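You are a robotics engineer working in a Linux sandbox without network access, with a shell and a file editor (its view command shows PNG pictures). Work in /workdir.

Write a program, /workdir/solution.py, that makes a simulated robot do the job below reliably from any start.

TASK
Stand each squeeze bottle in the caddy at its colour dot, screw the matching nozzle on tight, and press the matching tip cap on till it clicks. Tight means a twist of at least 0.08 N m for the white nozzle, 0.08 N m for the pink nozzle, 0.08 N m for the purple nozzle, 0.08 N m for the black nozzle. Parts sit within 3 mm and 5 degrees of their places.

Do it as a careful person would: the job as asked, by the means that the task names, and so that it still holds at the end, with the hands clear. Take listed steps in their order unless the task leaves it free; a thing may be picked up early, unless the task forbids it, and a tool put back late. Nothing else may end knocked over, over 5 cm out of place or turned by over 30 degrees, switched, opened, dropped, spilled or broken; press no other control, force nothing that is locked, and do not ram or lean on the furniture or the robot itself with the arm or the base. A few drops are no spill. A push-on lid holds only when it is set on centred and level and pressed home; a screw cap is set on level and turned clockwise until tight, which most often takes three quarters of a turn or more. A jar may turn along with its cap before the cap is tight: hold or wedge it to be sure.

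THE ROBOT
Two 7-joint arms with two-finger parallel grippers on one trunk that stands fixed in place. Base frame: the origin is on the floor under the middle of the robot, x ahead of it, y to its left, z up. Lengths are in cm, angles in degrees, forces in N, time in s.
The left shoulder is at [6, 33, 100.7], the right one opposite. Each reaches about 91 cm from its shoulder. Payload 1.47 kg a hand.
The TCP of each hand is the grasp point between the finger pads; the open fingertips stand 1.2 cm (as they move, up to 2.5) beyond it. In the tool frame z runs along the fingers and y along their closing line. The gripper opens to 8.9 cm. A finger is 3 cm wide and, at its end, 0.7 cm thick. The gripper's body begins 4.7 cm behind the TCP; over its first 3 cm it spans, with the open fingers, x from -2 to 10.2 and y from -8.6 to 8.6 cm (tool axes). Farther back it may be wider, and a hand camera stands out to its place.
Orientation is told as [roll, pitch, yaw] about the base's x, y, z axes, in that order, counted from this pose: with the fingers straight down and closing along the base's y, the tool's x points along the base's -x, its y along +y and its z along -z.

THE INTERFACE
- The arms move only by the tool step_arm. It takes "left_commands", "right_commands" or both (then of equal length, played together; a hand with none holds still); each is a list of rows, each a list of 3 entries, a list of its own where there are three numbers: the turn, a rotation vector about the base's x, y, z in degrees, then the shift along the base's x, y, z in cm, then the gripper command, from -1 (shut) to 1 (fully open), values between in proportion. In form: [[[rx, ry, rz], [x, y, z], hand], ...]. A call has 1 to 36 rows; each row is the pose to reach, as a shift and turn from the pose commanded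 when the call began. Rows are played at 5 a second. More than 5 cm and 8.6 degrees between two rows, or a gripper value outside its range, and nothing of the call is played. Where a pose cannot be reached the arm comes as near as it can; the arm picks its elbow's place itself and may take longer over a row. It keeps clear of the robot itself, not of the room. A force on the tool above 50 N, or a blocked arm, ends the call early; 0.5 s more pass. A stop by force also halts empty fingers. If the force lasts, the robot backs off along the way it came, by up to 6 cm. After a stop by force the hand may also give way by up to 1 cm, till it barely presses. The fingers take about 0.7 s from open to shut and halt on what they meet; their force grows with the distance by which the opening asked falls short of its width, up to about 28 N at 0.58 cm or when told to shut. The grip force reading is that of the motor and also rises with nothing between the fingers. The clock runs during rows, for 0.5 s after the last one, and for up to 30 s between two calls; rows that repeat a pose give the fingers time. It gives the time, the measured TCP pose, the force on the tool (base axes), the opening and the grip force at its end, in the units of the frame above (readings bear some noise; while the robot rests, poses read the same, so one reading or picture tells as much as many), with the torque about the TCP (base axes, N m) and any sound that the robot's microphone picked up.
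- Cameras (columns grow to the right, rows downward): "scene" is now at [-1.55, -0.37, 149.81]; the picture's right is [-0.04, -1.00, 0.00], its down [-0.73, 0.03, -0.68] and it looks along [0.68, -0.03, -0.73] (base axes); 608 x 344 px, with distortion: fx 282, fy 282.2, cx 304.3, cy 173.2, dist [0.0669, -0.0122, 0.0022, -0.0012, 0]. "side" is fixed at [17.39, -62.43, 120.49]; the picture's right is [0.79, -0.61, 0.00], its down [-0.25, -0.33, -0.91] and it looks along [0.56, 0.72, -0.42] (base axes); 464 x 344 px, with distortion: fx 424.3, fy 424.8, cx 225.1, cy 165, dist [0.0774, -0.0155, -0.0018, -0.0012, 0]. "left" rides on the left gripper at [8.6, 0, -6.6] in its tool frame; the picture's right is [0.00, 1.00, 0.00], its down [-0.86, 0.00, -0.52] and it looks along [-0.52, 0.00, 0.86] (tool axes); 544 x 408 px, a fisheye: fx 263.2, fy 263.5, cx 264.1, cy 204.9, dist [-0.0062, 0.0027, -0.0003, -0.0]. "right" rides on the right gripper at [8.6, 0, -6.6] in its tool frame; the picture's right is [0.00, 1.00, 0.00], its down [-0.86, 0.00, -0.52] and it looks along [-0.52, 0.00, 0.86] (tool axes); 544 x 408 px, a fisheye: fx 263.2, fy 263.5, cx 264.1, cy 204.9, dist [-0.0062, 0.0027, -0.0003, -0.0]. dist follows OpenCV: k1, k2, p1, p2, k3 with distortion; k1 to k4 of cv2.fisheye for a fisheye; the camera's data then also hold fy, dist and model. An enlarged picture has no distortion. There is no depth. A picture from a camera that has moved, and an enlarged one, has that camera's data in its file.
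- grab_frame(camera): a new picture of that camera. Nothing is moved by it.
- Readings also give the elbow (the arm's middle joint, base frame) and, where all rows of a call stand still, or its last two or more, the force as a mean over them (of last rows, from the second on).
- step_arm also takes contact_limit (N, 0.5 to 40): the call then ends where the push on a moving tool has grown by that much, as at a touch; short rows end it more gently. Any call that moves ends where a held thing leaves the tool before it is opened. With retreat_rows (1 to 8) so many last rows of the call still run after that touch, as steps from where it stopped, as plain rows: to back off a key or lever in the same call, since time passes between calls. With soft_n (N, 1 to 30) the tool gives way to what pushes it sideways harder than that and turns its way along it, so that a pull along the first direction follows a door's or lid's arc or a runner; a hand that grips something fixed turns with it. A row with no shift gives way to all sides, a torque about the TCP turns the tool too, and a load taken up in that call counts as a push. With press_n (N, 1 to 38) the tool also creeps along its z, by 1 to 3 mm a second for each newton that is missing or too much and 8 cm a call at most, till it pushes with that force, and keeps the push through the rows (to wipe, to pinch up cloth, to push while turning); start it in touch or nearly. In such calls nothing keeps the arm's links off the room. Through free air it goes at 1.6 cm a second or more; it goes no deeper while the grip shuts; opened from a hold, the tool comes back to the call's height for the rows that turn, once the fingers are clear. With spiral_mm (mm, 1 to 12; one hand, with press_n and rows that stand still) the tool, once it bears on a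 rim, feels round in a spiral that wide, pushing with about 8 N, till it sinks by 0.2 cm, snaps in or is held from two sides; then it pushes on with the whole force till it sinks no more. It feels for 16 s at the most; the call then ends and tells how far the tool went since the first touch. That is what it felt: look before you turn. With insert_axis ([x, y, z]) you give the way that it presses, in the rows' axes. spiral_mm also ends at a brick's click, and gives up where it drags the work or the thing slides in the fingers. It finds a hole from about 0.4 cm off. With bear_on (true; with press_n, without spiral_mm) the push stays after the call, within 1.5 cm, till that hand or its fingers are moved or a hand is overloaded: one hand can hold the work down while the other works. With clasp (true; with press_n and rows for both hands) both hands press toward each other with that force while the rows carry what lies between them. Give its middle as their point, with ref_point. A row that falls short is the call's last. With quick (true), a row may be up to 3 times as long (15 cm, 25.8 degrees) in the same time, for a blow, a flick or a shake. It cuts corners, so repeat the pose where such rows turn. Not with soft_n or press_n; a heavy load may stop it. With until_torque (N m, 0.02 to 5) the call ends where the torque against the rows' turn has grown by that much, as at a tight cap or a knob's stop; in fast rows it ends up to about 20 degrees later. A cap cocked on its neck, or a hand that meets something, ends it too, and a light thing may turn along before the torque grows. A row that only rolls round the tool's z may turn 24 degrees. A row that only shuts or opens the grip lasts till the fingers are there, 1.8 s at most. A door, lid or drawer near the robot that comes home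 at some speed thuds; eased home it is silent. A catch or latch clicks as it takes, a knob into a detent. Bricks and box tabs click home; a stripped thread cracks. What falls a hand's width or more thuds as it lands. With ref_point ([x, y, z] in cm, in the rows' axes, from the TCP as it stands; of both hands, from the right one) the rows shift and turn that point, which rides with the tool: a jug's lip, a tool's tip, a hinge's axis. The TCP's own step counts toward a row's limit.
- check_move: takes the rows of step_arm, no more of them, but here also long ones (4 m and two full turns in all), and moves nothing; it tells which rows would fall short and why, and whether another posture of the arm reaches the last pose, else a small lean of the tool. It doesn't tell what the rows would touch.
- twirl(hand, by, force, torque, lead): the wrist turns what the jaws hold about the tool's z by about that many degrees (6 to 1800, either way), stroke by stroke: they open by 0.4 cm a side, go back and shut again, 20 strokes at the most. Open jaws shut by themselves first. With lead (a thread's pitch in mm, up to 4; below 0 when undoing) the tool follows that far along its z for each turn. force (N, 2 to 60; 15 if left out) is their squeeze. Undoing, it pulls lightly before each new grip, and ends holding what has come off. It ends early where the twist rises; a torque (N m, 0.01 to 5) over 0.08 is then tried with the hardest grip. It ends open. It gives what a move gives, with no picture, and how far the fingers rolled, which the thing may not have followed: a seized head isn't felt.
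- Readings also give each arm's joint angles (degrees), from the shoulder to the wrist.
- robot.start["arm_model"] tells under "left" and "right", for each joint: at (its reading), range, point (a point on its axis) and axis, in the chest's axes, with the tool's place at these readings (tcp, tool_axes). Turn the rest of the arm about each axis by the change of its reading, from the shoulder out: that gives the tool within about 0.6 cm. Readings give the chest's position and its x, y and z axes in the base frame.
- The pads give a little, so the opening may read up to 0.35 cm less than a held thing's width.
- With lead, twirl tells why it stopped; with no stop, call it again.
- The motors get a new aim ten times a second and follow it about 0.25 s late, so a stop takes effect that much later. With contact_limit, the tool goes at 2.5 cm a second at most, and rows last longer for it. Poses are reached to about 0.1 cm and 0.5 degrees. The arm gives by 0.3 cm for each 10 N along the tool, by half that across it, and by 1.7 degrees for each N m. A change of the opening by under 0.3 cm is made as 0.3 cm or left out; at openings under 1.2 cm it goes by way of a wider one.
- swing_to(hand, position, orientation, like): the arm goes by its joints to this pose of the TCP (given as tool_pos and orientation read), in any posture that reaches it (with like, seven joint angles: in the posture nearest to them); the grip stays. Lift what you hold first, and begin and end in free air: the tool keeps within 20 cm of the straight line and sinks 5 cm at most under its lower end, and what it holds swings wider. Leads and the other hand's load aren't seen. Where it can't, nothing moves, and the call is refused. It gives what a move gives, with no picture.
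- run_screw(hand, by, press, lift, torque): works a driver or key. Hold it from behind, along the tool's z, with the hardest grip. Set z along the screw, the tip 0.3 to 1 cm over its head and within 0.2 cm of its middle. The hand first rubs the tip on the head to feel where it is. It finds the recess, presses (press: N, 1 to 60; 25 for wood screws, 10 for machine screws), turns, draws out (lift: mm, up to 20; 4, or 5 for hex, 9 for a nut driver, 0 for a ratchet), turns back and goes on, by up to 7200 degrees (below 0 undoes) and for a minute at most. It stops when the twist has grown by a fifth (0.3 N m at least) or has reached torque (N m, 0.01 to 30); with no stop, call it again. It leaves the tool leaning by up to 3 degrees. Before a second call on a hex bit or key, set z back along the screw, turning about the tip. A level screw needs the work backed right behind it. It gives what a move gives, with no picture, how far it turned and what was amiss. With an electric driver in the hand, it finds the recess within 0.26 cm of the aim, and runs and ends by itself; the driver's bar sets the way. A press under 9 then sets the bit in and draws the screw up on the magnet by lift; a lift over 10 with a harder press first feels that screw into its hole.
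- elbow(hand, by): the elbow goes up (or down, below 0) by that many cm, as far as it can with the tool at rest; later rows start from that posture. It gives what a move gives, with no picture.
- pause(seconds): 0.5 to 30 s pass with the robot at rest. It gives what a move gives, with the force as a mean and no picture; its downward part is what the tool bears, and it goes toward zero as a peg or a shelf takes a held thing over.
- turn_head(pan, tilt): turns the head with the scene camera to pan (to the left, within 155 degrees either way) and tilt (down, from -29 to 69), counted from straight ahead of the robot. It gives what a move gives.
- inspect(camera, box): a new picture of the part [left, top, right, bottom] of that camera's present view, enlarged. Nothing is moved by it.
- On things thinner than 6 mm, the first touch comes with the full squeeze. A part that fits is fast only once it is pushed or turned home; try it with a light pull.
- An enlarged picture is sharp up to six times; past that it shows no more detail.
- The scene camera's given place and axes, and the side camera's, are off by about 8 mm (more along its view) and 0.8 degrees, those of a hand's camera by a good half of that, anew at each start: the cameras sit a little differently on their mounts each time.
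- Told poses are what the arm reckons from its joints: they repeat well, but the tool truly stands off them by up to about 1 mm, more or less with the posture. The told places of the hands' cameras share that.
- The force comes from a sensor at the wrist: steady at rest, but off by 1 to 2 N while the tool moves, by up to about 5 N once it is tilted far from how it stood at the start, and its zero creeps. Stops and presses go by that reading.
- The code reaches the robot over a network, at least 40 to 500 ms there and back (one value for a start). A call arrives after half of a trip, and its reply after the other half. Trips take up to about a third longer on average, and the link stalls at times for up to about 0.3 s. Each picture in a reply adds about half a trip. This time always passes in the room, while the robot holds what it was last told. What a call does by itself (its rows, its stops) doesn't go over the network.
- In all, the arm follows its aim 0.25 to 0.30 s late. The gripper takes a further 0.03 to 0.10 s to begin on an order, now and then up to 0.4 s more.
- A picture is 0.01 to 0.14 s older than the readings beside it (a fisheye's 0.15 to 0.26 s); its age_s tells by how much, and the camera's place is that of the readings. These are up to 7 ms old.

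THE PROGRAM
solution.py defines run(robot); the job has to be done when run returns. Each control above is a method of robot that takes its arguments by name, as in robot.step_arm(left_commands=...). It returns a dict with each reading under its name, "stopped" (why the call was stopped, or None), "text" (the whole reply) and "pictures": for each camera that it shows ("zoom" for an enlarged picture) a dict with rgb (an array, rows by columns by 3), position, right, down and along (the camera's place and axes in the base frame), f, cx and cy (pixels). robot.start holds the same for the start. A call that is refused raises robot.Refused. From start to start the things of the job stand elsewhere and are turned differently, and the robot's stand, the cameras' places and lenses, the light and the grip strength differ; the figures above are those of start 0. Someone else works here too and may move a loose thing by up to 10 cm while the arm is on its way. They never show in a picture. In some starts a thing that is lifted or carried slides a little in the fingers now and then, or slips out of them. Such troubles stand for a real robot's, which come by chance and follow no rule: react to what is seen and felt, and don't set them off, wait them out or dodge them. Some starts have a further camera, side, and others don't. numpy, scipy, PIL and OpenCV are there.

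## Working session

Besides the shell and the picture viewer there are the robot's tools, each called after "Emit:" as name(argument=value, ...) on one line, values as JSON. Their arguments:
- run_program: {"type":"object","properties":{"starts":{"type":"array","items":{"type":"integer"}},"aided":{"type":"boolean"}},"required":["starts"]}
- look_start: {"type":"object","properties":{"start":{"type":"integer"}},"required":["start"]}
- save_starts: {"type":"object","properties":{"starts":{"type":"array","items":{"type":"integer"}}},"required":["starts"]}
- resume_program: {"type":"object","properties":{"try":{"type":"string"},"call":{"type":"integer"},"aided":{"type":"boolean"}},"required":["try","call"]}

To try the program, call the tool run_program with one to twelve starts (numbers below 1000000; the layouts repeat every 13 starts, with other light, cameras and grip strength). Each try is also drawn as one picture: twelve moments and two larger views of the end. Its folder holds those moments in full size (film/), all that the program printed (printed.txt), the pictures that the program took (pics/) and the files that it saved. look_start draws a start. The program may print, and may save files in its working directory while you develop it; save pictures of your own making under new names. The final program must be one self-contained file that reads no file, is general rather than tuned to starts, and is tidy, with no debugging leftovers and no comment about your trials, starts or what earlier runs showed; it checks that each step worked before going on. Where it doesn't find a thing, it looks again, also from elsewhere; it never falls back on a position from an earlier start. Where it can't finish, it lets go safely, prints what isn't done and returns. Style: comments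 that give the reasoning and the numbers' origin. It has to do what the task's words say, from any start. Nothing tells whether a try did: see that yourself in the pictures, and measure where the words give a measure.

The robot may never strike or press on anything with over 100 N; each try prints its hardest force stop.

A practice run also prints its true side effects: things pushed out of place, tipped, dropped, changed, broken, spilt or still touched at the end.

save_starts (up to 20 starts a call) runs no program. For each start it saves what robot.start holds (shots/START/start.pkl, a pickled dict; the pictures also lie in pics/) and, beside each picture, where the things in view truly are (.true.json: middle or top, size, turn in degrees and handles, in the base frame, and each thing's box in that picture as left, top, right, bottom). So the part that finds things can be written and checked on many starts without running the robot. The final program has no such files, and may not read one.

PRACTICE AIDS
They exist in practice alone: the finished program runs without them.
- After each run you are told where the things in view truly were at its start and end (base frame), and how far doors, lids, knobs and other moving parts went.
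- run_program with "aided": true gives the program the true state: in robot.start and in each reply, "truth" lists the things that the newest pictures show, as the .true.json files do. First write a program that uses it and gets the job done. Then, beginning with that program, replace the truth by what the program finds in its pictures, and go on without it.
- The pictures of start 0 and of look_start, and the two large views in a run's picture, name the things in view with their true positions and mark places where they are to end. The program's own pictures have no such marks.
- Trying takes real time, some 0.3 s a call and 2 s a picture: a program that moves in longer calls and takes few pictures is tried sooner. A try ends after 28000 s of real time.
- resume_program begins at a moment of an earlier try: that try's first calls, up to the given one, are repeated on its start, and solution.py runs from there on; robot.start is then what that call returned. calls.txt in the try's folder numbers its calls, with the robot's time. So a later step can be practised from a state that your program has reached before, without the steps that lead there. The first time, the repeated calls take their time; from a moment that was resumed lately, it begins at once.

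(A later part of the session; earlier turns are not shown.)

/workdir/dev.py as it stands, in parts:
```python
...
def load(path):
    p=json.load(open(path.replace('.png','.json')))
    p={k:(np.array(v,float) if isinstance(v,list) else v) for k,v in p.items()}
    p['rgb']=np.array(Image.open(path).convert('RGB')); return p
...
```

```bash
cd /workdir; cat src/x_dev.py; cat dev.py; cat summ.py; cat mont.py; cat solution.py | tail -70
```

```text
import pickle, time
np.set_printoptions(precision=2,suppress=True,linewidth=170)
START0=pickle.load(open('/workdir/shots/0/start.pkl','rb'))
class World:
    def __init__(self,front=47,left=22,card=88):
        self.blocks={'table':(front+50,left-100,0,50,100,0,74),'counter':(front+46,left+52,0,50,50,0,91.3)}
        self.card=card
    def clearance(self,c,r,skip=()):
        best=(self.card-c[...,0])*0.966+(c[...,2]-74)*0.259-r
        for name,(x,y,yaw,hx,hy,rho,top) in self.blocks.items():
            if name in skip: continue
            u=heading(yaw); dx,dy=c[...,0]-x,c[...,1]-y
            a=np.abs(dx*u[0]+dy*u[1])-hx+rho; b=np.abs(dy*u[0]-dx*u[1])-hy+rho
            d=np.hypot(np.maximum(a,0),np.maximum(b,0))+np.minimum(np.maximum(a,b),0)-rho; dz=c[...,2]-top
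            best=np.minimum(best,np.hypot(np.maximum(d,0),np.maximum(dz,0))+np.minimum(np.maximum(d,dz),0)-r)
        return best.min(axis=-1)
class Arm:
    def __init__(self, robot, hand, world):
        self.robot, self.hand, self.world = robot, hand, world
        self.kin = Kinematics(START0, hand)
        self.read(robot.start)
        self.grip = self.width/8.9*2-1 if robot.start[hand+'_gripper_force']<3 else -1
    def read(self, r):
        h=self.hand
        self.r=r
        self.T = pose(Rotation.from_euler('xyz', r[h+'_orientation'], degrees=True).as_matrix() @ DOWN, r[h+'_tool_pos'])
        self.q = np.array(r[h+'_joint angles']); self.width=r[h+'_grip_width']
        self.force=np.array(r.get(h+'_mean force', r[h+'_contact_force'])); self.torque=np.array(r[h+'_wrist_torque'])
        return r
    def show(self, tag='',*names):
        r=self.r;h=self.hand; z=self.T[:3,2]
        print(f"[{r['t']:.0f}] {tag} {h[0]} p{self.T[:3,3]} az{azimuth(self.T[:3,0]+z):.1f} ln{math.degrees(math.acos(-z[2])):.1f} w{self.width} gf{r[h+'_gripper_force']} F{self.force} M{self.torque} q{self.q.round(0).astype(int)}", [l[:150] for l in r['text'].split('\n') if not l.startswith(('left_','right_','chest','head','t:','right joints','left joints','stops so'))] or '')
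        for n in names:
            t=truth(r,n)
            if t: print('      ',n,t['centre'],t['yaw'],t['tilt'],t['foot_top_z'],{k:v for k,v in t.items() if k not in ('name','centre','yaw','tilt','foot_top_z','size')} or '')
    def rows(self, Ts, grips, **kw):
        rows=[[rotvec(T[:3,:3]@self.T[:3,:3].T).tolist(), (T[:3,3]-self.T[:3,3]).tolist(), float(g)] for T,g in zip(Ts,grips)]
        self.grip=grips[-1]
        return self.read(self.robot.step_arm(**{self.hand+'_commands':rows}, **kw))
    def line(self, T, width=None, step=2.0, turn=7.0, hold=0, **kw):
        g=self.grip if width is None else min(1,width/8.9*2-1)
        d=T[:3,3]-self.T[:3,3]; v=rotvec(T[:3,:3]@self.T[:3,:3].T)
        n=min(36-hold,max(1,math.ceil(max(np.linalg.norm(d)/step,np.linalg.norm(v)/turn))))
        Ts=[between(self.T,T,i/n) for i in range(1,n+1)]+[T]*hold
        return self.rows(Ts,[g]*len(Ts),**kw)
    def by(self,d,**kw): return self.line(shifted(self.T,np.array(d,float)),**kw)
    def arc(self,deg,c,step=6,dz=0,**kw):
        n=max(1,math.ceil(abs(deg)/step))
        return self.rows([shifted(turned(self.T,[0,0,deg*i/n],c),UP*dz*i/n) for i in range(1,n+1)],[self.grip]*n,**kw)
    def jaws(self,width,n=1):
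        return self.rows([self.T]*n,[min(1,width/8.9*2-1)]*n)
    def clear(self,Q,skip=()):
        return self.world.clearance(*self.kin.balls(Q,hand_balls(self.width)),skip)
    def choose(self,Ts):
        Q=self.kin.postures(Ts[0]); Q=Q[self.clear(Q)>1]
        _,e,_,_=self.kin.links(Q)
        cost=0.3*np.abs(Q-self.q).max(1)+np.abs(Q[:,2])*0.7+3*np.maximum(0,25-self.kin.slack(Q))
        for q in Q[np.argsort(cost)][:30]:
            p=q
            for T in Ts[1:]:
                p=self.kin.follow(p,T)
                if p is None: break
            else: return q
        raise Trouble('no posture')
    def free(self,a,b,margin):
        n=int(np.abs(b-a).max()/3)+2
        return self.clear(np.linspace(a,b,n)).min()>margin
    def travel(self,T,then=()):
        goal=self.choose([T,*then]); margin=min(4,self.clear(np.array([self.q,goal])).min()-0.3)
        way=[self.q,goal]
        if not self.free(self.q,goal,margin):
            rng=np.random.default_rng(0); best=None
            for i in range(300):
                up=np.array([0,-1,0,0,0,0,0])*rng.uniform(0,30)
                w=[self.q]+[np.clip(self.q+(goal-self.q)*s+up+rng.normal(0,3+i/15,7),self.kin.low+8,self.kin.high-8) for s in (0.15,0.85)]+[goal]
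                if all(self.free(a,b,margin) for a,b in zip(w,w[1:])): best=w;break
            if best is None: raise Trouble('no way')
            way=best
        for a,b in zip(way,way[1:]):
            for n in range(math.ceil(np.abs(b-a).max()/50),12):
                ok=True
                for i in range(n):
                    p=self.kin.links(np.linspace(a+(b-a)*i/n,a+(b-a)*(i+1)/n,12))[3]
                    if p[:,2].min()<min(p[0,2],p[-1,2])-3 or np.linalg.norm(p-np.linspace(p[0],p[-1],12),axis=1).max()>12: ok=False
                if ok: break
            for i in range(1,n+1):
                q=a+(b-a)*i/n; P=self.kin.tool_pose(q)
                o=Rotation.from_matrix(P[:3,:3]@DOWN.T).as_euler('xyz',degrees=True)
                self.read(self.robot.swing_to(hand=self.hand,position=P[:3,3].tolist(),orientation=o.tolist(),like=q.tolist()))
                if np.abs(self.q-q).max()>4 or self.r['stopped']: print('  planned',q); self.show('  hop off')
        self.show(f'travel({len(way)})')
    def zoom(self,box):
        return self.robot.inspect(camera=self.hand,box=[int(b) for b in box])['pictures']['zoom']
    def frame(self):
        return self.robot.grab_frame(camera=self.hand)['pictures'][self.hand]
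def dproject(pic,X):
    X=np.asarray(X,float)-pic['position']
    x,y,z=X@pic['right'],X@pic['down'],X@pic['along']
    if pic.get('model')=='fisheye':
        r=np.hypot(x,y)+1e-9; th=np.arctan2(r,z); k=pic['dist']
        s=th*(1+k[0]*th**2+k[1]*th**4+k[2]*th**6+k[3]*th**8)/r
        return np.stack([pic['cx']+pic['f']*x*s,pic['cy']+pic['fy']*y*s],-1)
    return np.stack([pic['cx']+pic['f']*x/z,pic['cy']+pic.get('fy',pic['f'])*y/z],-1)
def zoom_at(arm,X,half):
    p=dict(START0['pictures'][arm.hand]); R=arm.T[:3,:3]
    p.update(position=arm.T[:3,3]+R@[8.6,0,-6.6],right=R[:,1],down=R@[-.857,0,-.516],along=R@[-.516,0,.857])
    u,v=dproject(p,X); u=np.clip(u,half,544-half); v=np.clip(v,half,408-half)
    return arm.zoom([u-half,v-half,u+half,v+half])
def other_zoom(robot,cam,X,half):
    p=START0['pictures'][cam]; u,v=dproject(p,X); H,W=p['rgb'].shape[:2]
    u=np.clip(u,half,W-half); v=np.clip(v,half*.75,H-half*.75)
    return robot.inspect(camera=cam,box=[int(u-half),int(v-half*.75),int(u+half),int(v+half*.75)])
def truth(r,name):
    for t in r.get('truth') or []:
        if t['name']==name: return t
def pinch(point,az,lean,w):
    R=tool_axes(az,lean); return pose(R,np.array(point)-R@[-1.5,0,tip_reach(w)])
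def pocket(i,c=(80,0),yaw=-82):
    return np.r_[c,0]+heading(yaw)*(-9+6*i)+heading(yaw+90)*0.75
import json, numpy as np, cv2
from PIL import Image
def load(path):
    p=json.load(open(path.replace('.png','.json')))
    p={k:(np.array(v,float) if isinstance(v,list) else v) for k,v in p.items()}
    p['rgb']=np.array(Image.open(path).convert('RGB')); return p
def back(p,uv,z):
    uv=np.array(uv,float)
    d=p['along']+((uv[:,0]-p['cx'])/p['f'])[:,None]*p['right']+((uv[:,1]-p['cy'])/p['f'])[:,None]*p['down']
    return p['position']+d*((z-p['position'][2])/d[:,2])[:,None]
def proj(pic,X):
    X=np.asarray(X,float)-pic['position']
    x,y,z=X@pic['right'],X@pic['down'],X@pic['along']
    if pic.get('model')=='fisheye':
        r=np.hypot(x,y)+1e-9; th=np.arctan2(r,z); k=pic['dist']
        s=th*(1+k[0]*th**2+k[1]*th**4+k[2]*th**6+k[3]*th**8)/r
        return np.stack([pic['cx']+pic['f']*x*s,pic['cy']+pic['fy']*y*s],-1)
    x,y=x/z,y/z
    if pic.get('model')=='radial':
        k=pic['dist']; r2=np.minimum(x*x+y*y,2.5); s=1+k[0]*r2+k[1]*r2*r2
        x,y=x*s+2*k[2]*x*y+k[3]*(r2+2*x*x), y*s+k[2]*(r2+2*y*y)+2*k[3]*x*y
    return np.stack([pic['cx']+pic['f']*x,pic['cy']+pic.get('fy',pic['f'])*y],-1)
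def ortho(pic,z,x0=35,x1=115,y0=-40,y1=60,s=8,grid=True):
    xs=x1-np.arange(int((x1-x0)*s))/s; ys=y1-np.arange(int((y1-y0)*s))/s
    X=np.stack(np.broadcast_arrays(xs[:,None],ys[None,:],z),-1)
    uv=proj(pic,X).astype(np.float32)
    im=cv2.remap(pic['rgb'],uv[...,0],uv[...,1],cv2.INTER_LINEAR)
    if grid:
        for x in range(int(np.ceil(x0/10)*10),int(x1),10):
            im[int((x1-x)*s)-1,::3]=(0,255,255); cv2.putText(im,str(x),(2,int((x1-x)*s)),0,0.4,(255,255,0))
        for y in range(int(np.ceil(y0/10)*10),int(y1),10):
            im[::3,int((y1-y)*s)-1]=(0,255,255); cv2.putText(im,str(y),(int((y1-y)*s),12),0,0.4,(255,255,0))
    return im
import pickle, json, sys, glob, os
for s in sorted(int(x) for x in os.listdir('shots')):
    if len(sys.argv)>1 and str(s) not in sys.argv[1:]: continue
    d=pickle.load(open(f'shots/{s}/start.pkl','rb'))
    print('== start',s, d['left_tool_pos'], d['right_tool_pos'], d['left_orientation'],d['right_orientation'], d['head pan, tilt'], d['chest position'], list(d['pictures']))
    print('  ', d['left_joint angles'], d['right_joint angles'], d['arm_model']['left']['point'][0])
    th={}
    for f in glob.glob(f'shots/{s}/pics/*.true.json'):
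        for t in json.load(open(f))['things']:
            th[(t['name'],tuple(t['centre']))]=t
    for k in sorted(th):
        t=th[k]; print('   ',t['name'],t['centre'],t['size'],t['yaw'],t['tilt'],t['foot_top_z'], {a:b for a,b in t.items() if a not in ('name','centre','size','yaw','tilt','foot_top_z','box')} or '')
import sys
from PIL import Image, ImageDraw
def mont(files,out,cols=3,scale=1.0,label=True):
    ims=[Image.open(f).convert('RGB') for f in files]
    ims=[im.resize((int(im.width*scale),int(im.height*scale)),Image.LANCZOS) if scale!=1 else im for im in ims]
    w=max(i.width for i in ims);h=max(i.height for i in ims)
    M=Image.new('RGB',(w*min(cols,len(ims)),h*((len(ims)+cols-1)//cols)))
    d=ImageDraw.Draw(M)
    for i,im in enumerate(ims):
        M.paste(im,((i%cols)*w,(i//cols)*h))
        if label: d.text(((i%cols)*w+3,(i//cols)*h+3),files[i].split('/')[-1],fill=(255,255,0))
    M.save(out)
if __name__=='__main__':
    mont(sys.argv[4:],sys.argv[1],int(sys.argv[2]),float(sys.argv[3]))
                up=np.array([0,-1,0,0,0,0,0])*rng.uniform(0,30)
                w=[self.q]+[np.clip(self.q+(goal-self.q)*s+up+rng.normal(0,3+i/15,7),self.kin.low+8,self.kin.high-8) for s in (0.15,0.85)]+[goal]
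                if all(self.free(a,b,margin) for a,b in zip(w,w[1:])): best=w;break
            if best is None: raise Trouble('no way')
            way=best
        for a,b in zip(way,way[1:]):
            for n in range(math.ceil(np.abs(b-a).max()/50),12):
                ok=True
                for i in range(n):
                    p=self.kin.links(np.linspace(a+(b-a)*i/n,a+(b-a)*(i+1)/n,12))[3]
                    if p[:,2].min()<min(p[0,2],p[-1,2])-3 or np.linalg.norm(p-np.linspace(p[0],p[-1],12),axis=1).max()>12: ok=False
                if ok: break
            for i in range(1,n+1):
                q=a+(b-a)*i/n; P=self.kin.tool_pose(q)
                o=Rotation.from_matrix(P[:3,:3]@DOWN.T).as_euler('xyz',degrees=True)
                self.read(self.robot.swing_to(hand=self.hand,position=P[:3,3].tolist(),orientation=o.tolist(),like=q.tolist()))
                if np.abs(self.q-q).max()>4 or self.r['stopped']: print('  planned',q); self.show('  hop off')
        self.show(f'travel({len(way)})')
    def zoom(self,box):
        return self.robot.inspect(camera=self.hand,box=[int(b) for b in box])['pictures']['zoom']
    def frame(self):
        return self.robot.grab_frame(camera=self.hand)['pictures'][self.hand]
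def dproject(pic,X):
    X=np.asarray(X,float)-pic['position']
    x,y,z=X@pic['right'],X@pic['down'],X@pic['along']
    if pic.get('model')=='fisheye':
        r=np.hypot(x,y)+1e-9; th=np.arctan2(r,z); k=pic['dist']
        s=th*(1+k[0]*th**2+k[1]*th**4+k[2]*th**6+k[3]*th**8)/r
        return np.stack([pic['cx']+pic['f']*x*s,pic['cy']+pic['fy']*y*s],-1)
    return np.stack([pic['cx']+pic['f']*x/z,pic['cy']+pic.get('fy',pic['f'])*y/z],-1)
def zoom_at(arm,X,half):
    p=dict(START0['pictures'][arm.hand]); R=arm.T[:3,:3]
    p.update(position=arm.T[:3,3]+R@[8.6,0,-6.6],right=R[:,1],down=R@[-.857,0,-.516],along=R@[-.516,0,.857])
    u,v=dproject(p,X); u=np.clip(u,half,544-half); v=np.clip(v,half,408-half)
    return arm.zoom([u-half,v-half,u+half,v+half])
def other_zoom(robot,cam,X,half):
    p=START0['pictures'][cam]; u,v=dproject(p,X); H,W=p['rgb'].shape[:2]
    u=np.clip(u,half,W-half); v=np.clip(v,half*.75,H-half*.75)
    return robot.inspect(camera=cam,box=[int(u-half),int(v-half*.75),int(u+half),int(v+half*.75)])
def truth(r,name):
    for t in r.get('truth') or []:
        if t['name']==name: return t
def pinch(point,az,lean,w):
    R=tool_axes(az,lean); return pose(R,np.array(point)-R@[-1.5,0,tip_reach(w)])
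def pocket(i,c=(80,0),yaw=-82):
    return np.r_[c,0]+heading(yaw)*(-9+6*i)+heading(yaw+90)*0.75
def run(robot):
    W=World(left=22); W.blocks['bottles']=(70,0,0,20,60,0,85)
    arms=[Arm(robot,h,W) for h in ('left','right')]
    out={'start':{k:v for k,v in robot.start.items()},'shots':[]}
    def park(a):
        s=1 if a.hand=='left' else -1
        a.travel(pose(tool_axes(20*s,15),[33,48*s,110]))
    def keep(a,tag,r):
        out['shots'].append(dict(tag=tag,hand=a.hand,T=a.T.copy(),width=a.width,pic=list(r['pictures'].values())[0],truth=r['truth']))
    park(arms[0])
    for a in arms[::-1]:
        R=tool_axes(0,31); T=pose(R,np.array([66,5,116])-R@[8.6,0,-6.6])
        a.travel(T); a.line(T,hold=2)
        keep(a,'frame',robot.grab_frame(camera=a.hand))
        if a.hand=='right':
            seen=[t for t in out['shots'][-1]['truth'] if any(k in t['name'] for k in ('squeeze','nozzle','tip cap'))]
            keep(a,'survey',robot.inspect(camera=a.hand,box=[94,70,434,340]))
        for box in ([80,235,200,355],[335,235,455,355]):
            keep(a,'finger',robot.inspect(camera=a.hand,box=box))
        for w,box in ((5.0,[165,215,365,355]),(1.5,[204,215,324,335])):
            a.jaws(w); a.line(a.T,hold=1)
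            keep(a,'finger',robot.inspect(camera=a.hand,box=box))
        a.jaws(8.9); park(a)
    pickle.dump(out,open('data.pkl','wb'))
```

```bash
cd /workdir; python summ.py | cut -c1-170 | grep -v "^   \[" | head -150; ls runs/013_start0/pics
```

```text
== start 0 [36.21, 14.86, 108.14] [43.11, -16.64, 101.56] [0.1, 0.1, -0.1] [0.0, 0.0, 0.0] [-2.4, 47.3] [0.0, -0.0, 100.7] ['scene', 'right', 'left', 'side']
    black nozzle [62.6, 10.5, 75.3] [2.6, 2.6, 3.5] 48.0 90 [74.0, 76.6] 
    black squeeze bottle [53.5, 14.8, 77.8] [3.7, 3.7, 7.6] 90.0 0 [74.0, 81.6] 
    black tip cap [50.4, -8.1, 74.7] [1.4, 1.4, 1.6] -90.0 90 [74.0, 75.4] 
    bottle caddy [80.0, 0.0, 75.6] [25.0, 7.5, 3.2] -82.0 0 [74.0, 77.2] 
    green dosing cup [54.2, -43.0, 76.0] [4.2, 4.2, 4.0] 180.0 0 [74.0, 78.0] 
    green dosing cup [54.2, -36.4, 76.0] [4.2, 4.2, 4.0] 180.0 0 [74.0, 78.0] 
    green dosing cup [54.2, -29.8, 76.0] [4.2, 4.2, 4.0] 180.0 0 [74.0, 78.0] 
    pink nozzle [60.0, -11.7, 75.3] [2.6, 2.6, 3.5] -81.0 90 [74.0, 76.6] 
    pink squeeze bottle [70.6, -2.0, 77.8] [3.7, 3.7, 7.6] -103.0 0 [74.0, 81.6] 
    pink tip cap [62.4, 1.7, 74.7] [1.4, 1.4, 1.6] 167.0 90 [74.0, 75.4] 
    purple nozzle [71.2, 17.2, 75.3] [2.6, 2.6, 3.5] 170.0 90 [74.0, 76.6] 
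    purple squeeze bottle [61.8, -23.6, 77.8] [3.7, 3.7, 7.6] -7.0 0 [74.0, 81.6] 
    purple tip cap [49.0, -23.2, 74.7] [1.4, 1.4, 1.6] -96.0 90 [74.0, 75.4] 
    white nozzle [71.0, -15.1, 75.7] [2.6, 2.6, 3.5] 179.0 0 [74.0, 77.5] 
    white squeeze bottle [70.5, -9.7, 77.8] [3.7, 3.7, 7.6] -172.0 0 [74.0, 81.6] 
    white tip cap [59.2, -6.5, 74.7] [1.4, 1.4, 1.6] 108.0 90 [74.0, 75.4] 
== start 1 [30.16, 64.98, 99.27] [45.63, -7.75, 100.94] [0.0, 0.0, 0.0] [0.0, 0.0, -0.1] [7.9, 46.8] [-0.01, 0.01, 100.68] ['scene', 'right', 'left', 'side']
    black nozzle [70.6, 10.2, 75.3] [2.6, 2.6, 3.5] -60.0 90 [74.0, 76.6] 
    black squeeze bottle [53.9, 25.8, 77.8] [3.7, 3.7, 7.6] 36.0 0 [74.0, 81.6] 
    black tip cap [57.3, 12.2, 74.7] [1.4, 1.4, 1.6] -98.0 90 [74.0, 75.4] 
    bottle caddy [79.2, 10.0, 75.6] [25.0, 7.5, 3.2] -87.0 0 [74.0, 77.2] 
    green dosing cup [54.2, -28.0, 76.0] [4.2, 4.2, 4.0] 180.0 0 [74.0, 78.0] 
    green dosing cup [54.2, -21.4, 76.0] [4.2, 4.2, 4.0] 180.0 0 [74.0, 78.0] 
    green dosing cup [54.2, -14.8, 76.0] [4.2, 4.2, 4.0] 180.0 0 [74.0, 78.0] 
    pink nozzle [59.5, 2.1, 75.3] [2.6, 2.6, 3.5] -177.0 90 [74.0, 76.6] 
    pink squeeze bottle [68.8, 25.6, 77.8] [3.7, 3.7, 7.6] 0.0 0 [74.0, 81.6] 
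    pink tip cap [59.7, 7.8, 74.7] [1.4, 1.4, 1.6] -106.0 90 [74.0, 75.4] 
    purple nozzle [66.4, 18.1, 75.3] [2.6, 2.6, 3.5] 153.0 90 [74.0, 76.6] 
    purple squeeze bottle [67.5, -7.9, 77.8] [3.7, 3.7, 7.6] 105.0 0 [74.0, 81.6] 
    purple tip cap [54.8, -2.1, 74.7] [1.4, 1.4, 1.6] 36.0 90 [74.0, 75.4] 
    white nozzle [69.8, 2.7, 75.3] [2.6, 2.6, 3.5] -133.0 90 [74.0, 76.6] 
    white squeeze bottle [56.7, -8.4, 77.8] [3.7, 3.7, 7.6] 100.0 0 [74.0, 81.6] 
    white tip cap [59.1, 28.5, 74.7] [1.4, 1.4, 1.6] 97.0 90 [74.0, 75.4] 
== start 2 [42.68, 28.11, 103.08] [44.75, -11.73, 99.7] [0.0, 0.0, 0.0] [0.0, 0.1, -0.1] [3.0, 48.8] [-0.0, 0.01, 100.68] ['scene', 'right', 'left', 'side']
    black nozzle [70.0, 8.3, 75.3] [2.6, 2.6, 3.5] 16.0 90 [74.0, 76.6] 
    black squeeze bottle [70.7, 34.3, 77.8] [3.7, 3.7, 7.6] -16.0 0 [74.0, 81.6] 
    black tip cap [52.9, 6.7, 74.7] [1.4, 1.4, 1.6] -161.0 90 [74.0, 75.4] 
    bottle caddy [78.8, 9.7, 75.6] [25.0, 7.5, 3.2] -86.0 0 [74.0, 77.2] 
    green dosing cup [54.2, -28.0, 76.0] [4.2, 4.2, 4.0] 180.0 0 [74.0, 78.0] 
    green dosing cup [54.2, -21.4, 76.0] [4.2, 4.2, 4.0] 180.0 0 [74.0, 78.0] 
    green dosing cup [54.2, -14.8, 76.0] [4.2, 4.2, 4.0] 180.0 0 [74.0, 78.0] 
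    pink nozzle [63.1, 5.1, 75.3] [2.6, 2.6, 3.5] -90.0 90 [74.0, 76.6] 
    pink squeeze bottle [77.2, 32.7, 77.8] [3.7, 3.7, 7.6] -156.0 0 [74.0, 81.6] 
    pink tip cap [56.0, 20.8, 74.7] [1.4, 1.4, 1.6] -3.0 90 [74.0, 75.4] 
    purple nozzle [65.9, 26.1, 75.3] [2.6, 2.6, 3.5] -170.0 90 [74.0, 76.6] 
    purple squeeze bottle [67.5, -0.4, 77.8] [3.7, 3.7, 7.6] 13.0 0 [74.0, 81.6] 
    purple tip cap [51.9, 12.0, 74.7] [1.4, 1.4, 1.6] 56.0 90 [74.0, 75.4] 
    white nozzle [70.7, 16.3, 75.3] [2.6, 2.6, 3.5] 86.0 90 [74.0, 76.6] 
    white squeeze bottle [55.6, -3.1, 77.8] [3.7, 3.7, 7.6] -63.0 0 [74.0, 81.6] 
    white tip cap [63.0, 15.2, 74.7] [1.4, 1.4, 1.6] -4.0 90 [74.0, 75.4] 
== start 3 [45.66, 31.39, 102.43] [38.99, -3.47, 106.59] [0.0, 0.0, 0.0] [0.0, 0.0, 0.0] [5.9, 47.4] [0.01, 0.01, 100.69] ['scene', 'right', 'left', 'side']
    black nozzle [55.4, 22.2, 75.3] [2.6, 2.6, 3.5] 88.0 90 [74.0, 76.6] 
    black squeeze bottle [71.1, 24.0, 77.8] [3.7, 3.7, 7.6] -92.0 0 [74.0, 81.6] 
    black tip cap [58.3, 3.4, 74.8] [1.4, 1.4, 1.6] 173.0 0 [74.0, 75.6] 
    bottle caddy [80.6, 17.7, 75.6] [25.0, 7.5, 3.2] -86.0 0 [74.0, 77.2] 
    green dosing cup [54.2, -16.4, 76.0] [4.2, 4.2, 4.0] 180.0 0 [74.0, 78.0] 
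    green dosing cup [54.2, -9.8, 76.0] [4.2, 4.2, 4.0] 180.0 0 [74.0, 78.0] 
    label card [62.0, 63.0, 91.1] [12.7, 7.6, 0.2] -90.0 0 [90.9, 91.3] 
    pink nozzle [64.7, 16.5, 75.3] [2.6, 2.6, 3.5] 68.0 90 [74.0, 76.6] 
    pink squeeze bottle [73.7, 37.6, 77.8] [3.7, 3.7, 7.6] -4.0 0 [74.0, 81.6] 
    pink tip cap [57.2, 37.1, 74.7] [1.4, 1.4, 1.6] -140.0 90 [74.0, 75.4] 
    purple nozzle [60.3, 30.0, 75.3] [2.6, 2.6, 3.5] 1.0 90 [74.0, 76.6] 
    purple squeeze bottle [68.4, -1.9, 77.8] [3.7, 3.7, 7.6] 67.0 0 [74.0, 81.6] 
    purple tip cap [65.7, 4.2, 74.7] [1.4, 1.4, 1.6] -86.0 90 [74.0, 75.4] 
    white nozzle [71.4, 18.1, 75.7] [2.6, 2.6, 3.5] 174.0 0 [74.0, 77.5] 
    white squeeze bottle [61.8, 8.8, 77.8] [3.7, 3.7, 7.6] -176.0 0 [74.0, 81.6] 
    white tip cap [60.0, 23.6, 74.7] [1.4, 1.4, 1.6] 22.0 90 [74.0, 75.4] 
== start 4 [44.71, 22.0, 108.77] [42.37, -18.58, 105.61] [-0.1, -0.1, -0.1] [0.0, -0.1, -0.1] [-4.6, 47.2] [-0.01, 0.0, 100.72] ['scene', 'right', 'left', 'side']
    black nozzle [71.4, 3.6, 75.3] [2.6, 2.6, 3.5] -115.0 90 [74.0, 76.6] 
    black squeeze bottle [71.6, 21.5, 77.8] [3.7, 3.7, 7.6] -7.0 0 [74.0, 81.6] 
    black tip cap [60.5, -11.5, 74.7] [1.4, 1.4, 1.6] -66.0 90 [74.0, 75.4] 
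    bottle caddy [81.8, 4.3, 75.6] [25.0, 7.5, 3.2] -91.0 0 [74.0, 77.2] 
    green dosing cup [59.2, -31.4, 76.0] [4.2, 4.2, 4.0] 180.0 0 [74.0, 78.0] 
    green dosing cup [59.2, -24.8, 76.0] [4.2, 4.2, 4.0] 180.0 0 [74.0, 78.0] 
    label card [67.0, 48.0, 91.1] [12.7, 7.6, 0.2] -90.0 0 [90.9, 91.3] 
    pink nozzle [64.3, -7.0, 75.3] [2.6, 2.6, 3.5] 4.0 90 [74.0, 76.6] 
    pink squeeze bottle [70.8, 12.9, 77.8] [3.7, 3.7, 7.6] -99.0 0 [74.0, 81.6] 
    pink tip cap [60.1, 9.7, 74.7] [1.4, 1.4, 1.6] -23.0 90 [74.0, 75.4] 
    purple nozzle [65.8, 17.2, 75.3] [2.6, 2.6, 3.5] -94.0 90 [74.0, 76.6] 
    purple squeeze bottle [71.4, -16.5, 77.8] [3.7, 3.7, 7.6] -40.0 0 [74.0, 81.6] 
    purple tip cap [66.0, -0.3, 74.7] [1.4, 1.4, 1.6] -18.0 90 [74.0, 75.4] 
    white nozzle [73.9, -5.7, 75.3] [2.6, 2.6, 3.5] 175.0 90 [74.0, 76.6] 
    white squeeze bottle [58.5, -18.1, 77.8] [3.7, 3.7, 7.6] 128.0 0 [74.0, 81.6] 
    white tip cap [70.1, -1.6, 74.8] [1.4, 1.4, 1.6] -159.0 0 [74.0, 75.6] 
== start 5 [36.7, 13.68, 109.06] [44.27, -13.5, 101.68] [0.1, 0.0, -0.1] [0.0, 0.0, 0.0] [6.4, 46.9] [-0.0, 0.02, 100.72] ['scene', 'right', 'left', 'side']
    black nozzle [67.9, 12.4, 75.3] [2.6, 2.6, 3.5] 110.0 90 [74.0, 76.6] 
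    black squeeze bottle [58.9, 25.4, 77.8] [3.7, 3.7, 7.6] 154.0 0 [74.0, 81.6] 
    black tip cap [53.5, 2.1, 74.7] [1.4, 1.4, 1.6] -1.0 90 [74.0, 75.4] 
    bottle caddy [76.7, 5.0, 75.6] [25.0, 7.5, 3.2] -86.0 0 [74.0, 77.2] 
    green dosing cup [54.2, -33.0, 76.0] [4.2, 4.2, 4.0] 180.0 0 [74.0, 78.0] 
    green dosing cup [54.2, -26.4, 76.0] [4.2, 4.2, 4.0] 180.0 0 [74.0, 78.0] 
    green dosing cup [54.2, -19.8, 76.0] [4.2, 4.2, 4.0] 180.0 0 [74.0, 78.0] 
    pink nozzle [59.4, 3.4, 75.7] [2.6, 2.6, 3.5] 170.0 0 [74.0, 77.5] 
    pink squeeze bottle [76.5, 26.2, 77.8] [3.7, 3.7, 7.6] 168.0 0 [74.0, 81.6] 
    pink tip cap [64.5, 22.8, 74.7] [1.4, 1.4, 1.6] -149.0 90 [74.0, 75.4] 
    purple nozzle [60.4, 15.8, 75.3] [2.6, 2.6, 3.5] 83.0 90 [74.0, 76.6] 
    purple squeeze bottle [64.4, -14.1, 77.8] [3.7, 3.7, 7.6] 17.0 0 [74.0, 81.6] 
    purple tip cap [57.1, -3.7, 74.7] [1.4, 1.4, 1.6] -52.0 90 [74.0, 75.4] 
    white nozzle [59.8, 9.3, 75.7] [2.6, 2.6, 3.5] 171.0 0 [74.0, 77.5] 
    white squeeze bottle [67.6, -4.3, 77.8] [3.7, 3.7, 7.6] -92.0 0 [74.0, 81.6] 
    white tip cap [54.7, 5.9, 74.7] [1.4, 1.4, 1.6] -25.0 90 [74.0, 75.4] 
== start 6 [42.55, 18.09, 107.71] [40.55, -22.32, 102.51] [0.0, 0.0, 0.0] [0.0, 0.3, -0.3] [-4.6, 47.2] [0.01, 0.0, 100.71] ['scene', 'right', 'left', 'side']
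    black nozzle [69.4, 2.5, 75.3] [2.6, 2.6, 3.5] 50.0 90 [74.0, 76.6] 
    black squeeze bottle [62.6, 15.1, 77.8] [3.7, 3.7, 7.6] 136.0 0 [74.0, 81.6] 
    black tip cap [54.0, 0.0, 74.7] [1.4, 1.4, 1.6] -156.0 90 [74.0, 75.4] 
    bottle caddy [77.3, -3.1, 75.6] [25.0, 7.5, 3.2] -91.0 0 [74.0, 77.2] 
    green dosing cup [54.2, -36.4, 76.0] [4.2, 4.2, 4.0] 180.0 0 [74.0, 78.0] 
    green dosing cup [54.2, -29.8, 76.0] [4.2, 4.2, 4.0] 180.0 0 [74.0, 78.0] 
    label card [62.0, 43.0, 91.1] [12.7, 7.6, 0.2] -90.0 0 [90.9, 91.3] 
    pink nozzle [62.0, -22.6, 75.3] [2.6, 2.6, 3.5] -98.0 90 [74.0, 76.6] 
    pink squeeze bottle [74.3, 14.9, 77.8] [3.7, 3.7, 7.6] 104.0 0 [74.0, 81.6] 
    pink tip cap [60.2, 2.9, 74.7] [1.4, 1.4, 1.6] -98.0 90 [74.0, 75.4] 
    purple nozzle [61.5, 8.0, 75.3] [2.6, 2.6, 3.5] -31.0 90 [74.0, 76.6] 
    purple squeeze bottle [76.3, -24.2, 77.8] [3.7, 3.7, 7.6] -115.0 0 [74.0, 81.6] 
    purple tip cap [51.2, -17.1, 74.7] [1.4, 1.4, 1.6] -146.0 90 [74.0, 75.4] 
    white nozzle [66.7, -8.7, 75.3] [2.6, 2.6, 3.5] 156.0 90 [74.0, 76.6] 
    white squeeze bottle [66.7, -16.2, 77.8] [3.7, 3.7, 7.6] -86.0 0 [74.0, 81.6] 
    white tip cap [57.4, -8.0, 74.7] [1.4, 1.4, 1.6] -92.0 90 [74.0, 75.4] 
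== start 7 [42.1, 19.21, 102.75] [42.65, -17.99, 106.03] [0.0, 0.0, 0.0] [0.0, -0.1, -0.1] [-3.3, 47.4] [-0.01, -0.01, 100.69] ['scene', 'right', 'left', 'side']
    black nozzle [61.6, -6.5, 75.3] [2.6, 2.6, 3.5] 40.0 90 [74.0, 76.6] 
    black squeeze bottle [58.7, 16.9, 77.8] [3.7, 3.7, 7.6] 153.0 0 [74.0, 81.6] 
    black tip cap [53.0, 6.6, 74.7] [1.4, 1.4, 1.6] -98.0 90 [74.0, 75.4] 
    bottle caddy [79.5, -3.2, 75.6] [25.0, 7.5, 3.2] -97.0 0 [74.0, 77.2] 
    green dosing cup [54.2, -36.4, 76.0] [4.2, 4.2, 4.0] 180.0 0 [74.0, 78.0] 
    green dosing cup [54.2, -29.8, 76.0] [4.2, 4.2, 4.0] 180.0 0 [74.0, 78.0] 
    label card [62.0, 43.0, 91.1] [12.7, 7.6, 0.2] -90.0 0 [90.9, 91.3] 
    pink nozzle [57.3, -17.7, 75.3] [2.6, 2.6, 3.5] 98.0 90 [74.0, 76.6] 
    pink squeeze bottle [67.3, 4.2, 77.8] [3.7, 3.7, 7.6] 70.0 0 [74.0, 81.6] 
    pink tip cap [54.5, -2.1, 74.7] [1.4, 1.4, 1.6] -163.0 90 [74.0, 75.4] 
    purple nozzle [64.7, 11.2, 75.3] [2.6, 2.6, 3.5] -96.0 90 [74.0, 76.6] 
    purple squeeze bottle [65.8, -23.5, 77.8] [3.7, 3.7, 7.6] 158.0 0 [74.0, 81.6] 
    purple tip cap [58.4, -1.1, 74.7] [1.4, 1.4, 1.6] 136.0 90 [74.0, 75.4] 
    white nozzle [69.5, -2.4, 75.3] [2.6, 2.6, 3.5] -80.0 90 [74.0, 76.6] 
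    white squeeze bottle [65.4, -15.5, 77.8] [3.7, 3.7, 7.6] -82.0 0 [74.0, 81.6] 
    white tip cap [52.3, 2.6, 74.8] [1.4, 1.4, 1.6] -171.0 0 [74.0, 75.6] 
== start 8 [45.36, 27.4, 102.31] [42.52, -18.23, 106.99] [0.0, -0.1, -0.1] [0.1, 0.0, -0.1] [7.2, 45.3] [-0.01, 0.01, 100.69] ['scene', 'right', 'left', 'side']
    black nozzle [66.4, 12.0, 75.3] [2.6, 2.6, 3.5] -161.0 90 [74.0, 76.6] 
    black squeeze bottle [70.4, 26.6, 77.8] [3.7, 3.7, 7.6] -29.0 0 [74.0, 81.6] 
    black tip cap [63.8, 5.1, 74.7] [1.4, 1.4, 1.6] -10.0 90 [74.0, 75.4] 
    bottle caddy [82.7, 4.0, 75.6] [25.0, 7.5, 3.2] -81.0 0 [74.0, 77.2] 
    green dosing cup [59.2, -26.4, 76.0] [4.2, 4.2, 4.0] 180.0 0 [74.0, 78.0] 
    green dosing cup [59.2, -19.8, 76.0] [4.2, 4.2, 4.0] 180.0 0 [74.0, 78.0] 
    label card [67.0, 53.0, 91.1] [12.7, 7.6, 0.2] -90.0 0 [90.9, 91.3] 
    pink nozzle [72.9, -5.8, 75.3] [2.6, 2.6, 3.5] 82.0 90 [74.0, 76.6] 
    pink squeeze bottle [76.9, 28.1, 77.8] [3.7, 3.7, 7.6] 81.0 0 [74.0, 81.6] 
    pink tip cap [58.5, 7.1, 74.7] [1.4, 1.4, 1.6] 0.0 90 [74.0, 75.4] 
    purple nozzle [67.4, 17.7, 75.3] [2.6, 2.6, 3.5] -23.0 90 [74.0, 76.6] 
    purple squeeze bottle [72.0, -14.6, 77.8] [3.7, 3.7, 7.6] -129.0 0 [74.0, 81.6] 
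    purple tip cap [60.2, -8.2, 74.7] [1.4, 1.4, 1.6] 68.0 90 [74.0, 75.4] 
000_left.json
000_left.png
000_right.json
000_right.png
000_scene.json
000_scene.png
000_side.json
000_side.png
011_right.json
011_right.png
012_zoom.json
012_zoom.png
013_zoom.json
013_zoom.png
014_zoom.json
014_zoom.png
018_zoom.json
018_zoom.png
021_zoom.json
021_zoom.png
030_left.json
030_left.png
031_zoom.json
031_zoom.png
032_zoom.json
032_zoom.png
035_zoom.json
035_zoom.png
039_zoom.json
039_zoom.png
```

```bash
cd /workdir; cat > t2.py <<'E'
import pickle, numpy as np
from PIL import Image
ims=[]
for s in range(6):
    d=pickle.load(open(f'runs/013_start{s}/data.pkl','rb'))
    for sh in d['shots']:
        if sh['tag']=='survey': ims.append(sh['pic']['rgb'])
M=np.vstack([np.hstack(ims[:3]),np.hstack(ims[3:])]); Image.fromarray(M).save('v/surv.png'); print(M.shape)
d=pickle.load(open(f'runs/013_start0/data.pkl','rb'))
for sh in d['shots']:
    p=sh['pic']; print(sh['tag'],sh['hand'],sh['width'],p['rgb'].shape,{k:(np.round(v,3) if not isinstance(v,str) else v) for k,v in p.items() if k!='rgb'})
E
python t2.py
```

```text
(1088, 1632, 3)
frame right 8.88 (408, 544, 3) {'position': array([ 66.11,   4.94, 116.03]), 'right': array([ 0.006, -1.   ,  0.   ]), 'down': array([-1.   , -0.006,  0.004]), 'along': array([-0.004, -0.   , -1.   ]), 'f': np.float64(263.2), 'cx': np.float64(264.1), 'cy': np.float64(204.9), 'fy': np.float64(263.5), 'dist': array([-0.006,  0.003, -0.   , -0.   ]), 'model': 'fisheye', 'age_s': np.float64(0.187)}
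survey right 8.88 (544, 544, 3) {'position': array([ 66.11,   4.94, 116.04]), 'right': array([ 0.006, -1.   ,  0.   ]), 'down': array([-1.   , -0.006,  0.004]), 'along': array([-0.004, -0.   , -1.   ]), 'f': np.float64(319.4), 'cx': np.float64(272.1), 'cy': np.float64(271.6), 'age_s': np.float64(0.201)}
finger right 8.88 (544, 544, 3) {'position': array([ 66.11,   4.94, 116.03]), 'right': array([ 0.006, -1.   ,  0.   ]), 'down': array([-1.   , -0.006,  0.004]), 'along': array([-0.004, -0.   , -1.   ]), 'f': np.float64(737.5), 'cx': np.float64(728.0), 'cy': np.float64(-67.9), 'age_s': np.float64(0.192)}
finger right 8.88 (544, 544, 3) {'position': array([ 66.11,   4.94, 116.03]), 'right': array([ 0.006, -1.   ,  0.   ]), 'down': array([-1.   , -0.006,  0.004]), 'along': array([-0.004, -0.   , -1.   ]), 'f': np.float64(709.3), 'cx': np.float64(-197.0), 'cy': np.float64(-60.8), 'age_s': np.float64(0.203)}
finger right 4.99 (544, 544, 3) {'position': array([ 66.11,   4.94, 116.03]), 'right': array([ 0.006, -1.   ,  0.   ]), 'down': array([-1.   , -0.006,  0.004]), 'along': array([-0.004, -0.   , -1.   ]), 'f': np.float64(598.5), 'cx': np.float64(269.0), 'cy': np.float64(56.3), 'age_s': np.float64(0.198)}
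finger right 1.47 (544, 544, 3) {'position': array([ 66.11,   4.94, 116.03]), 'right': array([ 0.006, -1.   ,  0.   ]), 'down': array([-1.   , -0.006,  0.004]), 'along': array([-0.004, -0.   , -1.   ]), 'f': np.float64(1062.9), 'cx': np.float64(272.1), 'cy': np.float64(-40.8), 'age_s': np.float64(0.187)}
frame left 8.88 (408, 544, 3) {'position': array([ 66.  ,   5.35, 116.01]), 'right': array([ 0.007, -1.   ,  0.009]), 'down': array([-1.   , -0.007, -0.003]), 'along': array([ 0.003, -0.009, -1.   ]), 'f': np.float64(263.2), 'cx': np.float64(264.1), 'cy': np.float64(204.9), 'fy': np.float64(263.5), 'dist': array([-0.006,  0.003, -0.   , -0.   ]), 'model': 'fisheye', 'age_s': np.float64(0.248)}
finger left 8.88 (544, 544, 3) {'position': array([ 66.  ,   5.34, 116.01]), 'right': array([ 0.007, -1.   ,  0.009]), 'down': array([-1.   , -0.007, -0.003]), 'along': array([ 0.003, -0.009, -1.   ]), 'f': np.float64(737.5), 'cx': np.float64(728.0), 'cy': np.float64(-67.9), 'age_s': np.float64(0.219)}
finger left 8.88 (544, 544, 3) {'position': array([ 66.  ,   5.34, 116.01]), 'right': array([ 0.007, -1.   ,  0.009]), 'down': array([-1.   , -0.007, -0.003]), 'along': array([ 0.003, -0.009, -1.   ]), 'f': np.float64(709.3), 'cx': np.float64(-197.0), 'cy': np.float64(-60.8), 'age_s': np.float64(0.22)}
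finger left 4.99 (544, 544, 3) {'position': array([ 66.  ,   5.34, 116.01]), 'right': array([ 0.007, -1.   ,  0.009]), 'down': array([-1.   , -0.007, -0.003]), 'along': array([ 0.003, -0.009, -1.   ]), 'f': np.float64(598.5), 'cx': np.float64(269.0), 'cy': np.float64(56.3), 'age_s': np.float64(0.239)}
finger left 1.47 (544, 544, 3) {'position': array([ 66.  ,   5.34, 116.01]), 'right': array([ 0.007, -1.   ,  0.009]), 'down': array([-1.   , -0.007, -0.003]), 'along': array([ 0.003, -0.009, -1.   ]), 'f': np.float64(1062.9), 'cx': np.float64(272.1), 'cy': np.float64(-40.8), 'age_s': np.float64(0.246)}
```

View /workdir/v/surv.png

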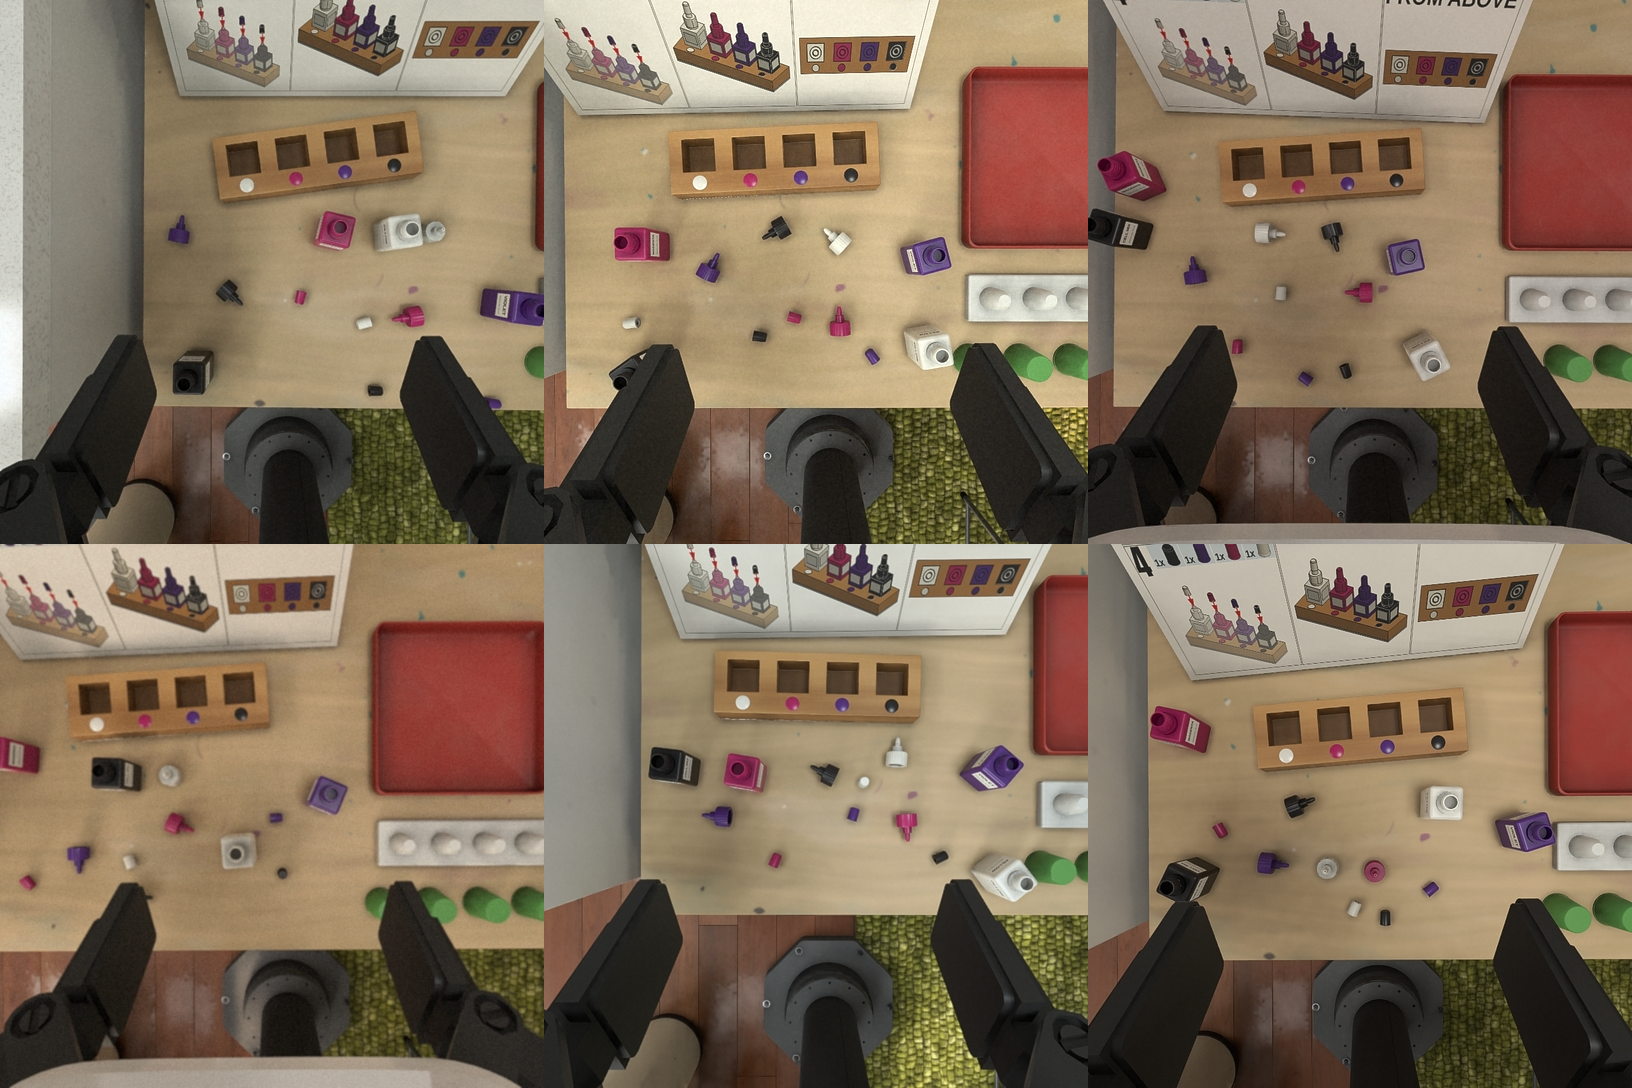

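```bash
cd /workdir; python mont.py v/fing.png 4 0.75 runs/013_start0/pics/{013,014,018,021,031,032,035,039}_zoom.png; python summ.py 8 9 10 11 12 | cut -c1-120 | grep -v "^   \[" | grep -v "green\|label" | sed 's/\[[0-9.]*, [0-9.]*, [0-9.]*\] \(-\?[0-9.]* [0-9]* \)\[74.*/\1/' | tr '\n' ';' | sed 's/==/\n==/g' | sed 's/squeeze //g; s/tip //g; s/;    /; /g'
```

```text
== start 8 [45.36, 27.4, 102.31] [42.52, -18.23, 106.99] [0.0, -0.1, -0.1] [0.1, 0.0, -0.1] [7.2, 45.3] [-0.01, 0.01, 10; black nozzle [66.4, 12.0, 75.3] -161.0 90 ; black bottle [70.4, 26.6, 77.8] -29.0 0 ; black cap [63.8, 5.1, 74.7] -10.0 90 ; bottle caddy [82.7, 4.0, 75.6] -81.0 0 ; pink nozzle [72.9, -5.8, 75.3] 82.0 90 ; pink bottle [76.9, 28.1, 77.8] 81.0 0 ; pink cap [58.5, 7.1, 74.7] 0.0 90 ; purple nozzle [67.4, 17.7, 75.3] -23.0 90 ; purple bottle [72.0, -14.6, 77.8] -129.0 0 ; purple cap [60.2, -8.2, 74.7] 68.0 90 ; white nozzle [71.7, 5.9, 75.3] 35.0 90 ; white bottle [66.4, 0.3, 77.8] -6.0 0 ; white cap [60.9, 13.3, 74.7] 133.0 90 ;
== start 9 [49.03, 25.98, 100.52] [43.01, -17.07, 102.27] [0.0, 0.0, 0.0] [0.0, 0.0, 0.0] [-5.3, 38.5] [-0.01, -0.01, 10; black nozzle [61.0, 8.0, 75.3] -147.0 90 ; black bottle [69.5, 12.9, 77.8] -176.0 0 ; black cap [54.2, 7.3, 74.7] 167.0 90 ; bottle caddy [78.6, 5.9, 75.6] -97.0 0 ; pink nozzle [62.5, -0.3, 75.3] 74.0 90 ; pink bottle [73.4, 28.6, 77.8] 3.0 0 ; pink cap [58.6, 27.7, 74.7] 40.0 90 ; purple nozzle [60.0, 16.2, 75.3] 146.0 90 ; purple bottle [67.5, -7.5, 77.8] 11.0 0 ; purple cap [60.3, -7.6, 74.7] 121.0 90 ; white nozzle [67.8, -0.6, 75.3] -68.0 90 ; white bottle [62.4, -15.0, 77.8] -105.0 0 ; white cap [54.4, 10.7, 74.8] 153.0 0 ;
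== start 10 [43.39, 27.85, 104.64] [43.01, -17.08, 105.33] [0.2, 0.0, -0.2] [0.0, -0.1, -0.1] [4.8, 47.8] [-0.0, 0.01, 1; black nozzle [68.7, 13.7, 75.3] 179.0 90 ; black bottle [55.9, 22.4, 77.8] -7.0 0 ; black cap [50.9, 0.6, 74.7] 128.0 90 ; bottle caddy [76.9, 11.7, 75.6] -88.0 0 ; pink nozzle [62.6, -7.4, 75.3] -38.0 90 ; pink bottle [68.2, 25.9, 77.8] -50.0 0 ; pink cap [53.4, 14.0, 74.7] 112.0 90 ; purple nozzle [62.7, 13.7, 75.3] 45.0 90 ; purple bottle [70.2, -4.8, 77.8] 91.0 0 ; purple cap [65.5, -13.6, 74.7] -132.0 90 ; white nozzle [61.9, 5.4, 75.3] 67.0 90 ; white bottle [55.0, -13.9, 77.8] 1.0 0 ; white cap [57.0, 3.7, 74.7] 23.0 90 ;
== start 11 [40.31, 22.71, 104.66] [41.46, -20.53, 106.23] [0.0, -0.1, -0.2] [-0.1, 0.0, -0.1] [5.7, 46.5] [0.0, -0.02, ; black nozzle [61.9, 14.7, 75.3] 117.0 90 ; black bottle [67.9, 26.5, 77.8] 160.0 0 ; black cap [59.8, 1.0, 74.7] -138.0 90 ; bottle caddy [76.9, 4.3, 75.6] -99.0 0 ; pink nozzle [67.1, -9.1, 75.3] -87.0 90 ; pink bottle [75.1, 24.2, 77.8] 101.0 0 ; pink cap [57.5, 18.2, 74.8] -177.0 0 ; purple nozzle [55.3, 10.6, 75.7] 150.0 0 ; purple bottle [73.0, -14.1, 77.8] -156.0 0 ; purple cap [61.1, 5.5, 74.7] -119.0 90 ; white nozzle [65.5, 3.0, 75.3] -69.0 90 ; white bottle [59.9, -5.1, 77.8] -175.0 0 ; white cap [53.9, -0.2, 74.7] 105.0 90 ;
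== start 12 [46.71, 25.99, 98.92] [59.34, -21.33, 98.65] [0.1, 0.0, 0.1] [0.3, 0.1, -0.4] [1.2, 47.7] [0.01, -0.02, 100.; black nozzle [64.0, 4.3, 75.3] 10.0 90 ; black bottle [57.6, 11.3, 77.8] 79.0 0 ; black cap [50.8, 6.8, 74.7] 57.0 90 ; bottle caddy [78.0, 5.9, 75.6] -96.0 0 ; pink nozzle [58.1, -2.0, 75.3] -73.0 90 ; pink bottle [65.2, 24.2, 77.8] 3.0 0 ; pink cap [51.9, 10.4, 74.7] 53.0 90 ; purple nozzle [67.5, 12.4, 75.7] -144.0 0 ; purple bottle [66.6, -17.1, 77.8] -112.0 0 ; purple cap [54.4, -10.2, 74.7] 63.0 90 ; white nozzle [65.6, -5.3, 75.3] -102.0 90 ; white bottle [74.2, -10.7, 77.8] 171.0 0 ; white cap [58.8, -7.4, 74.7] 52.0 90 ;
```

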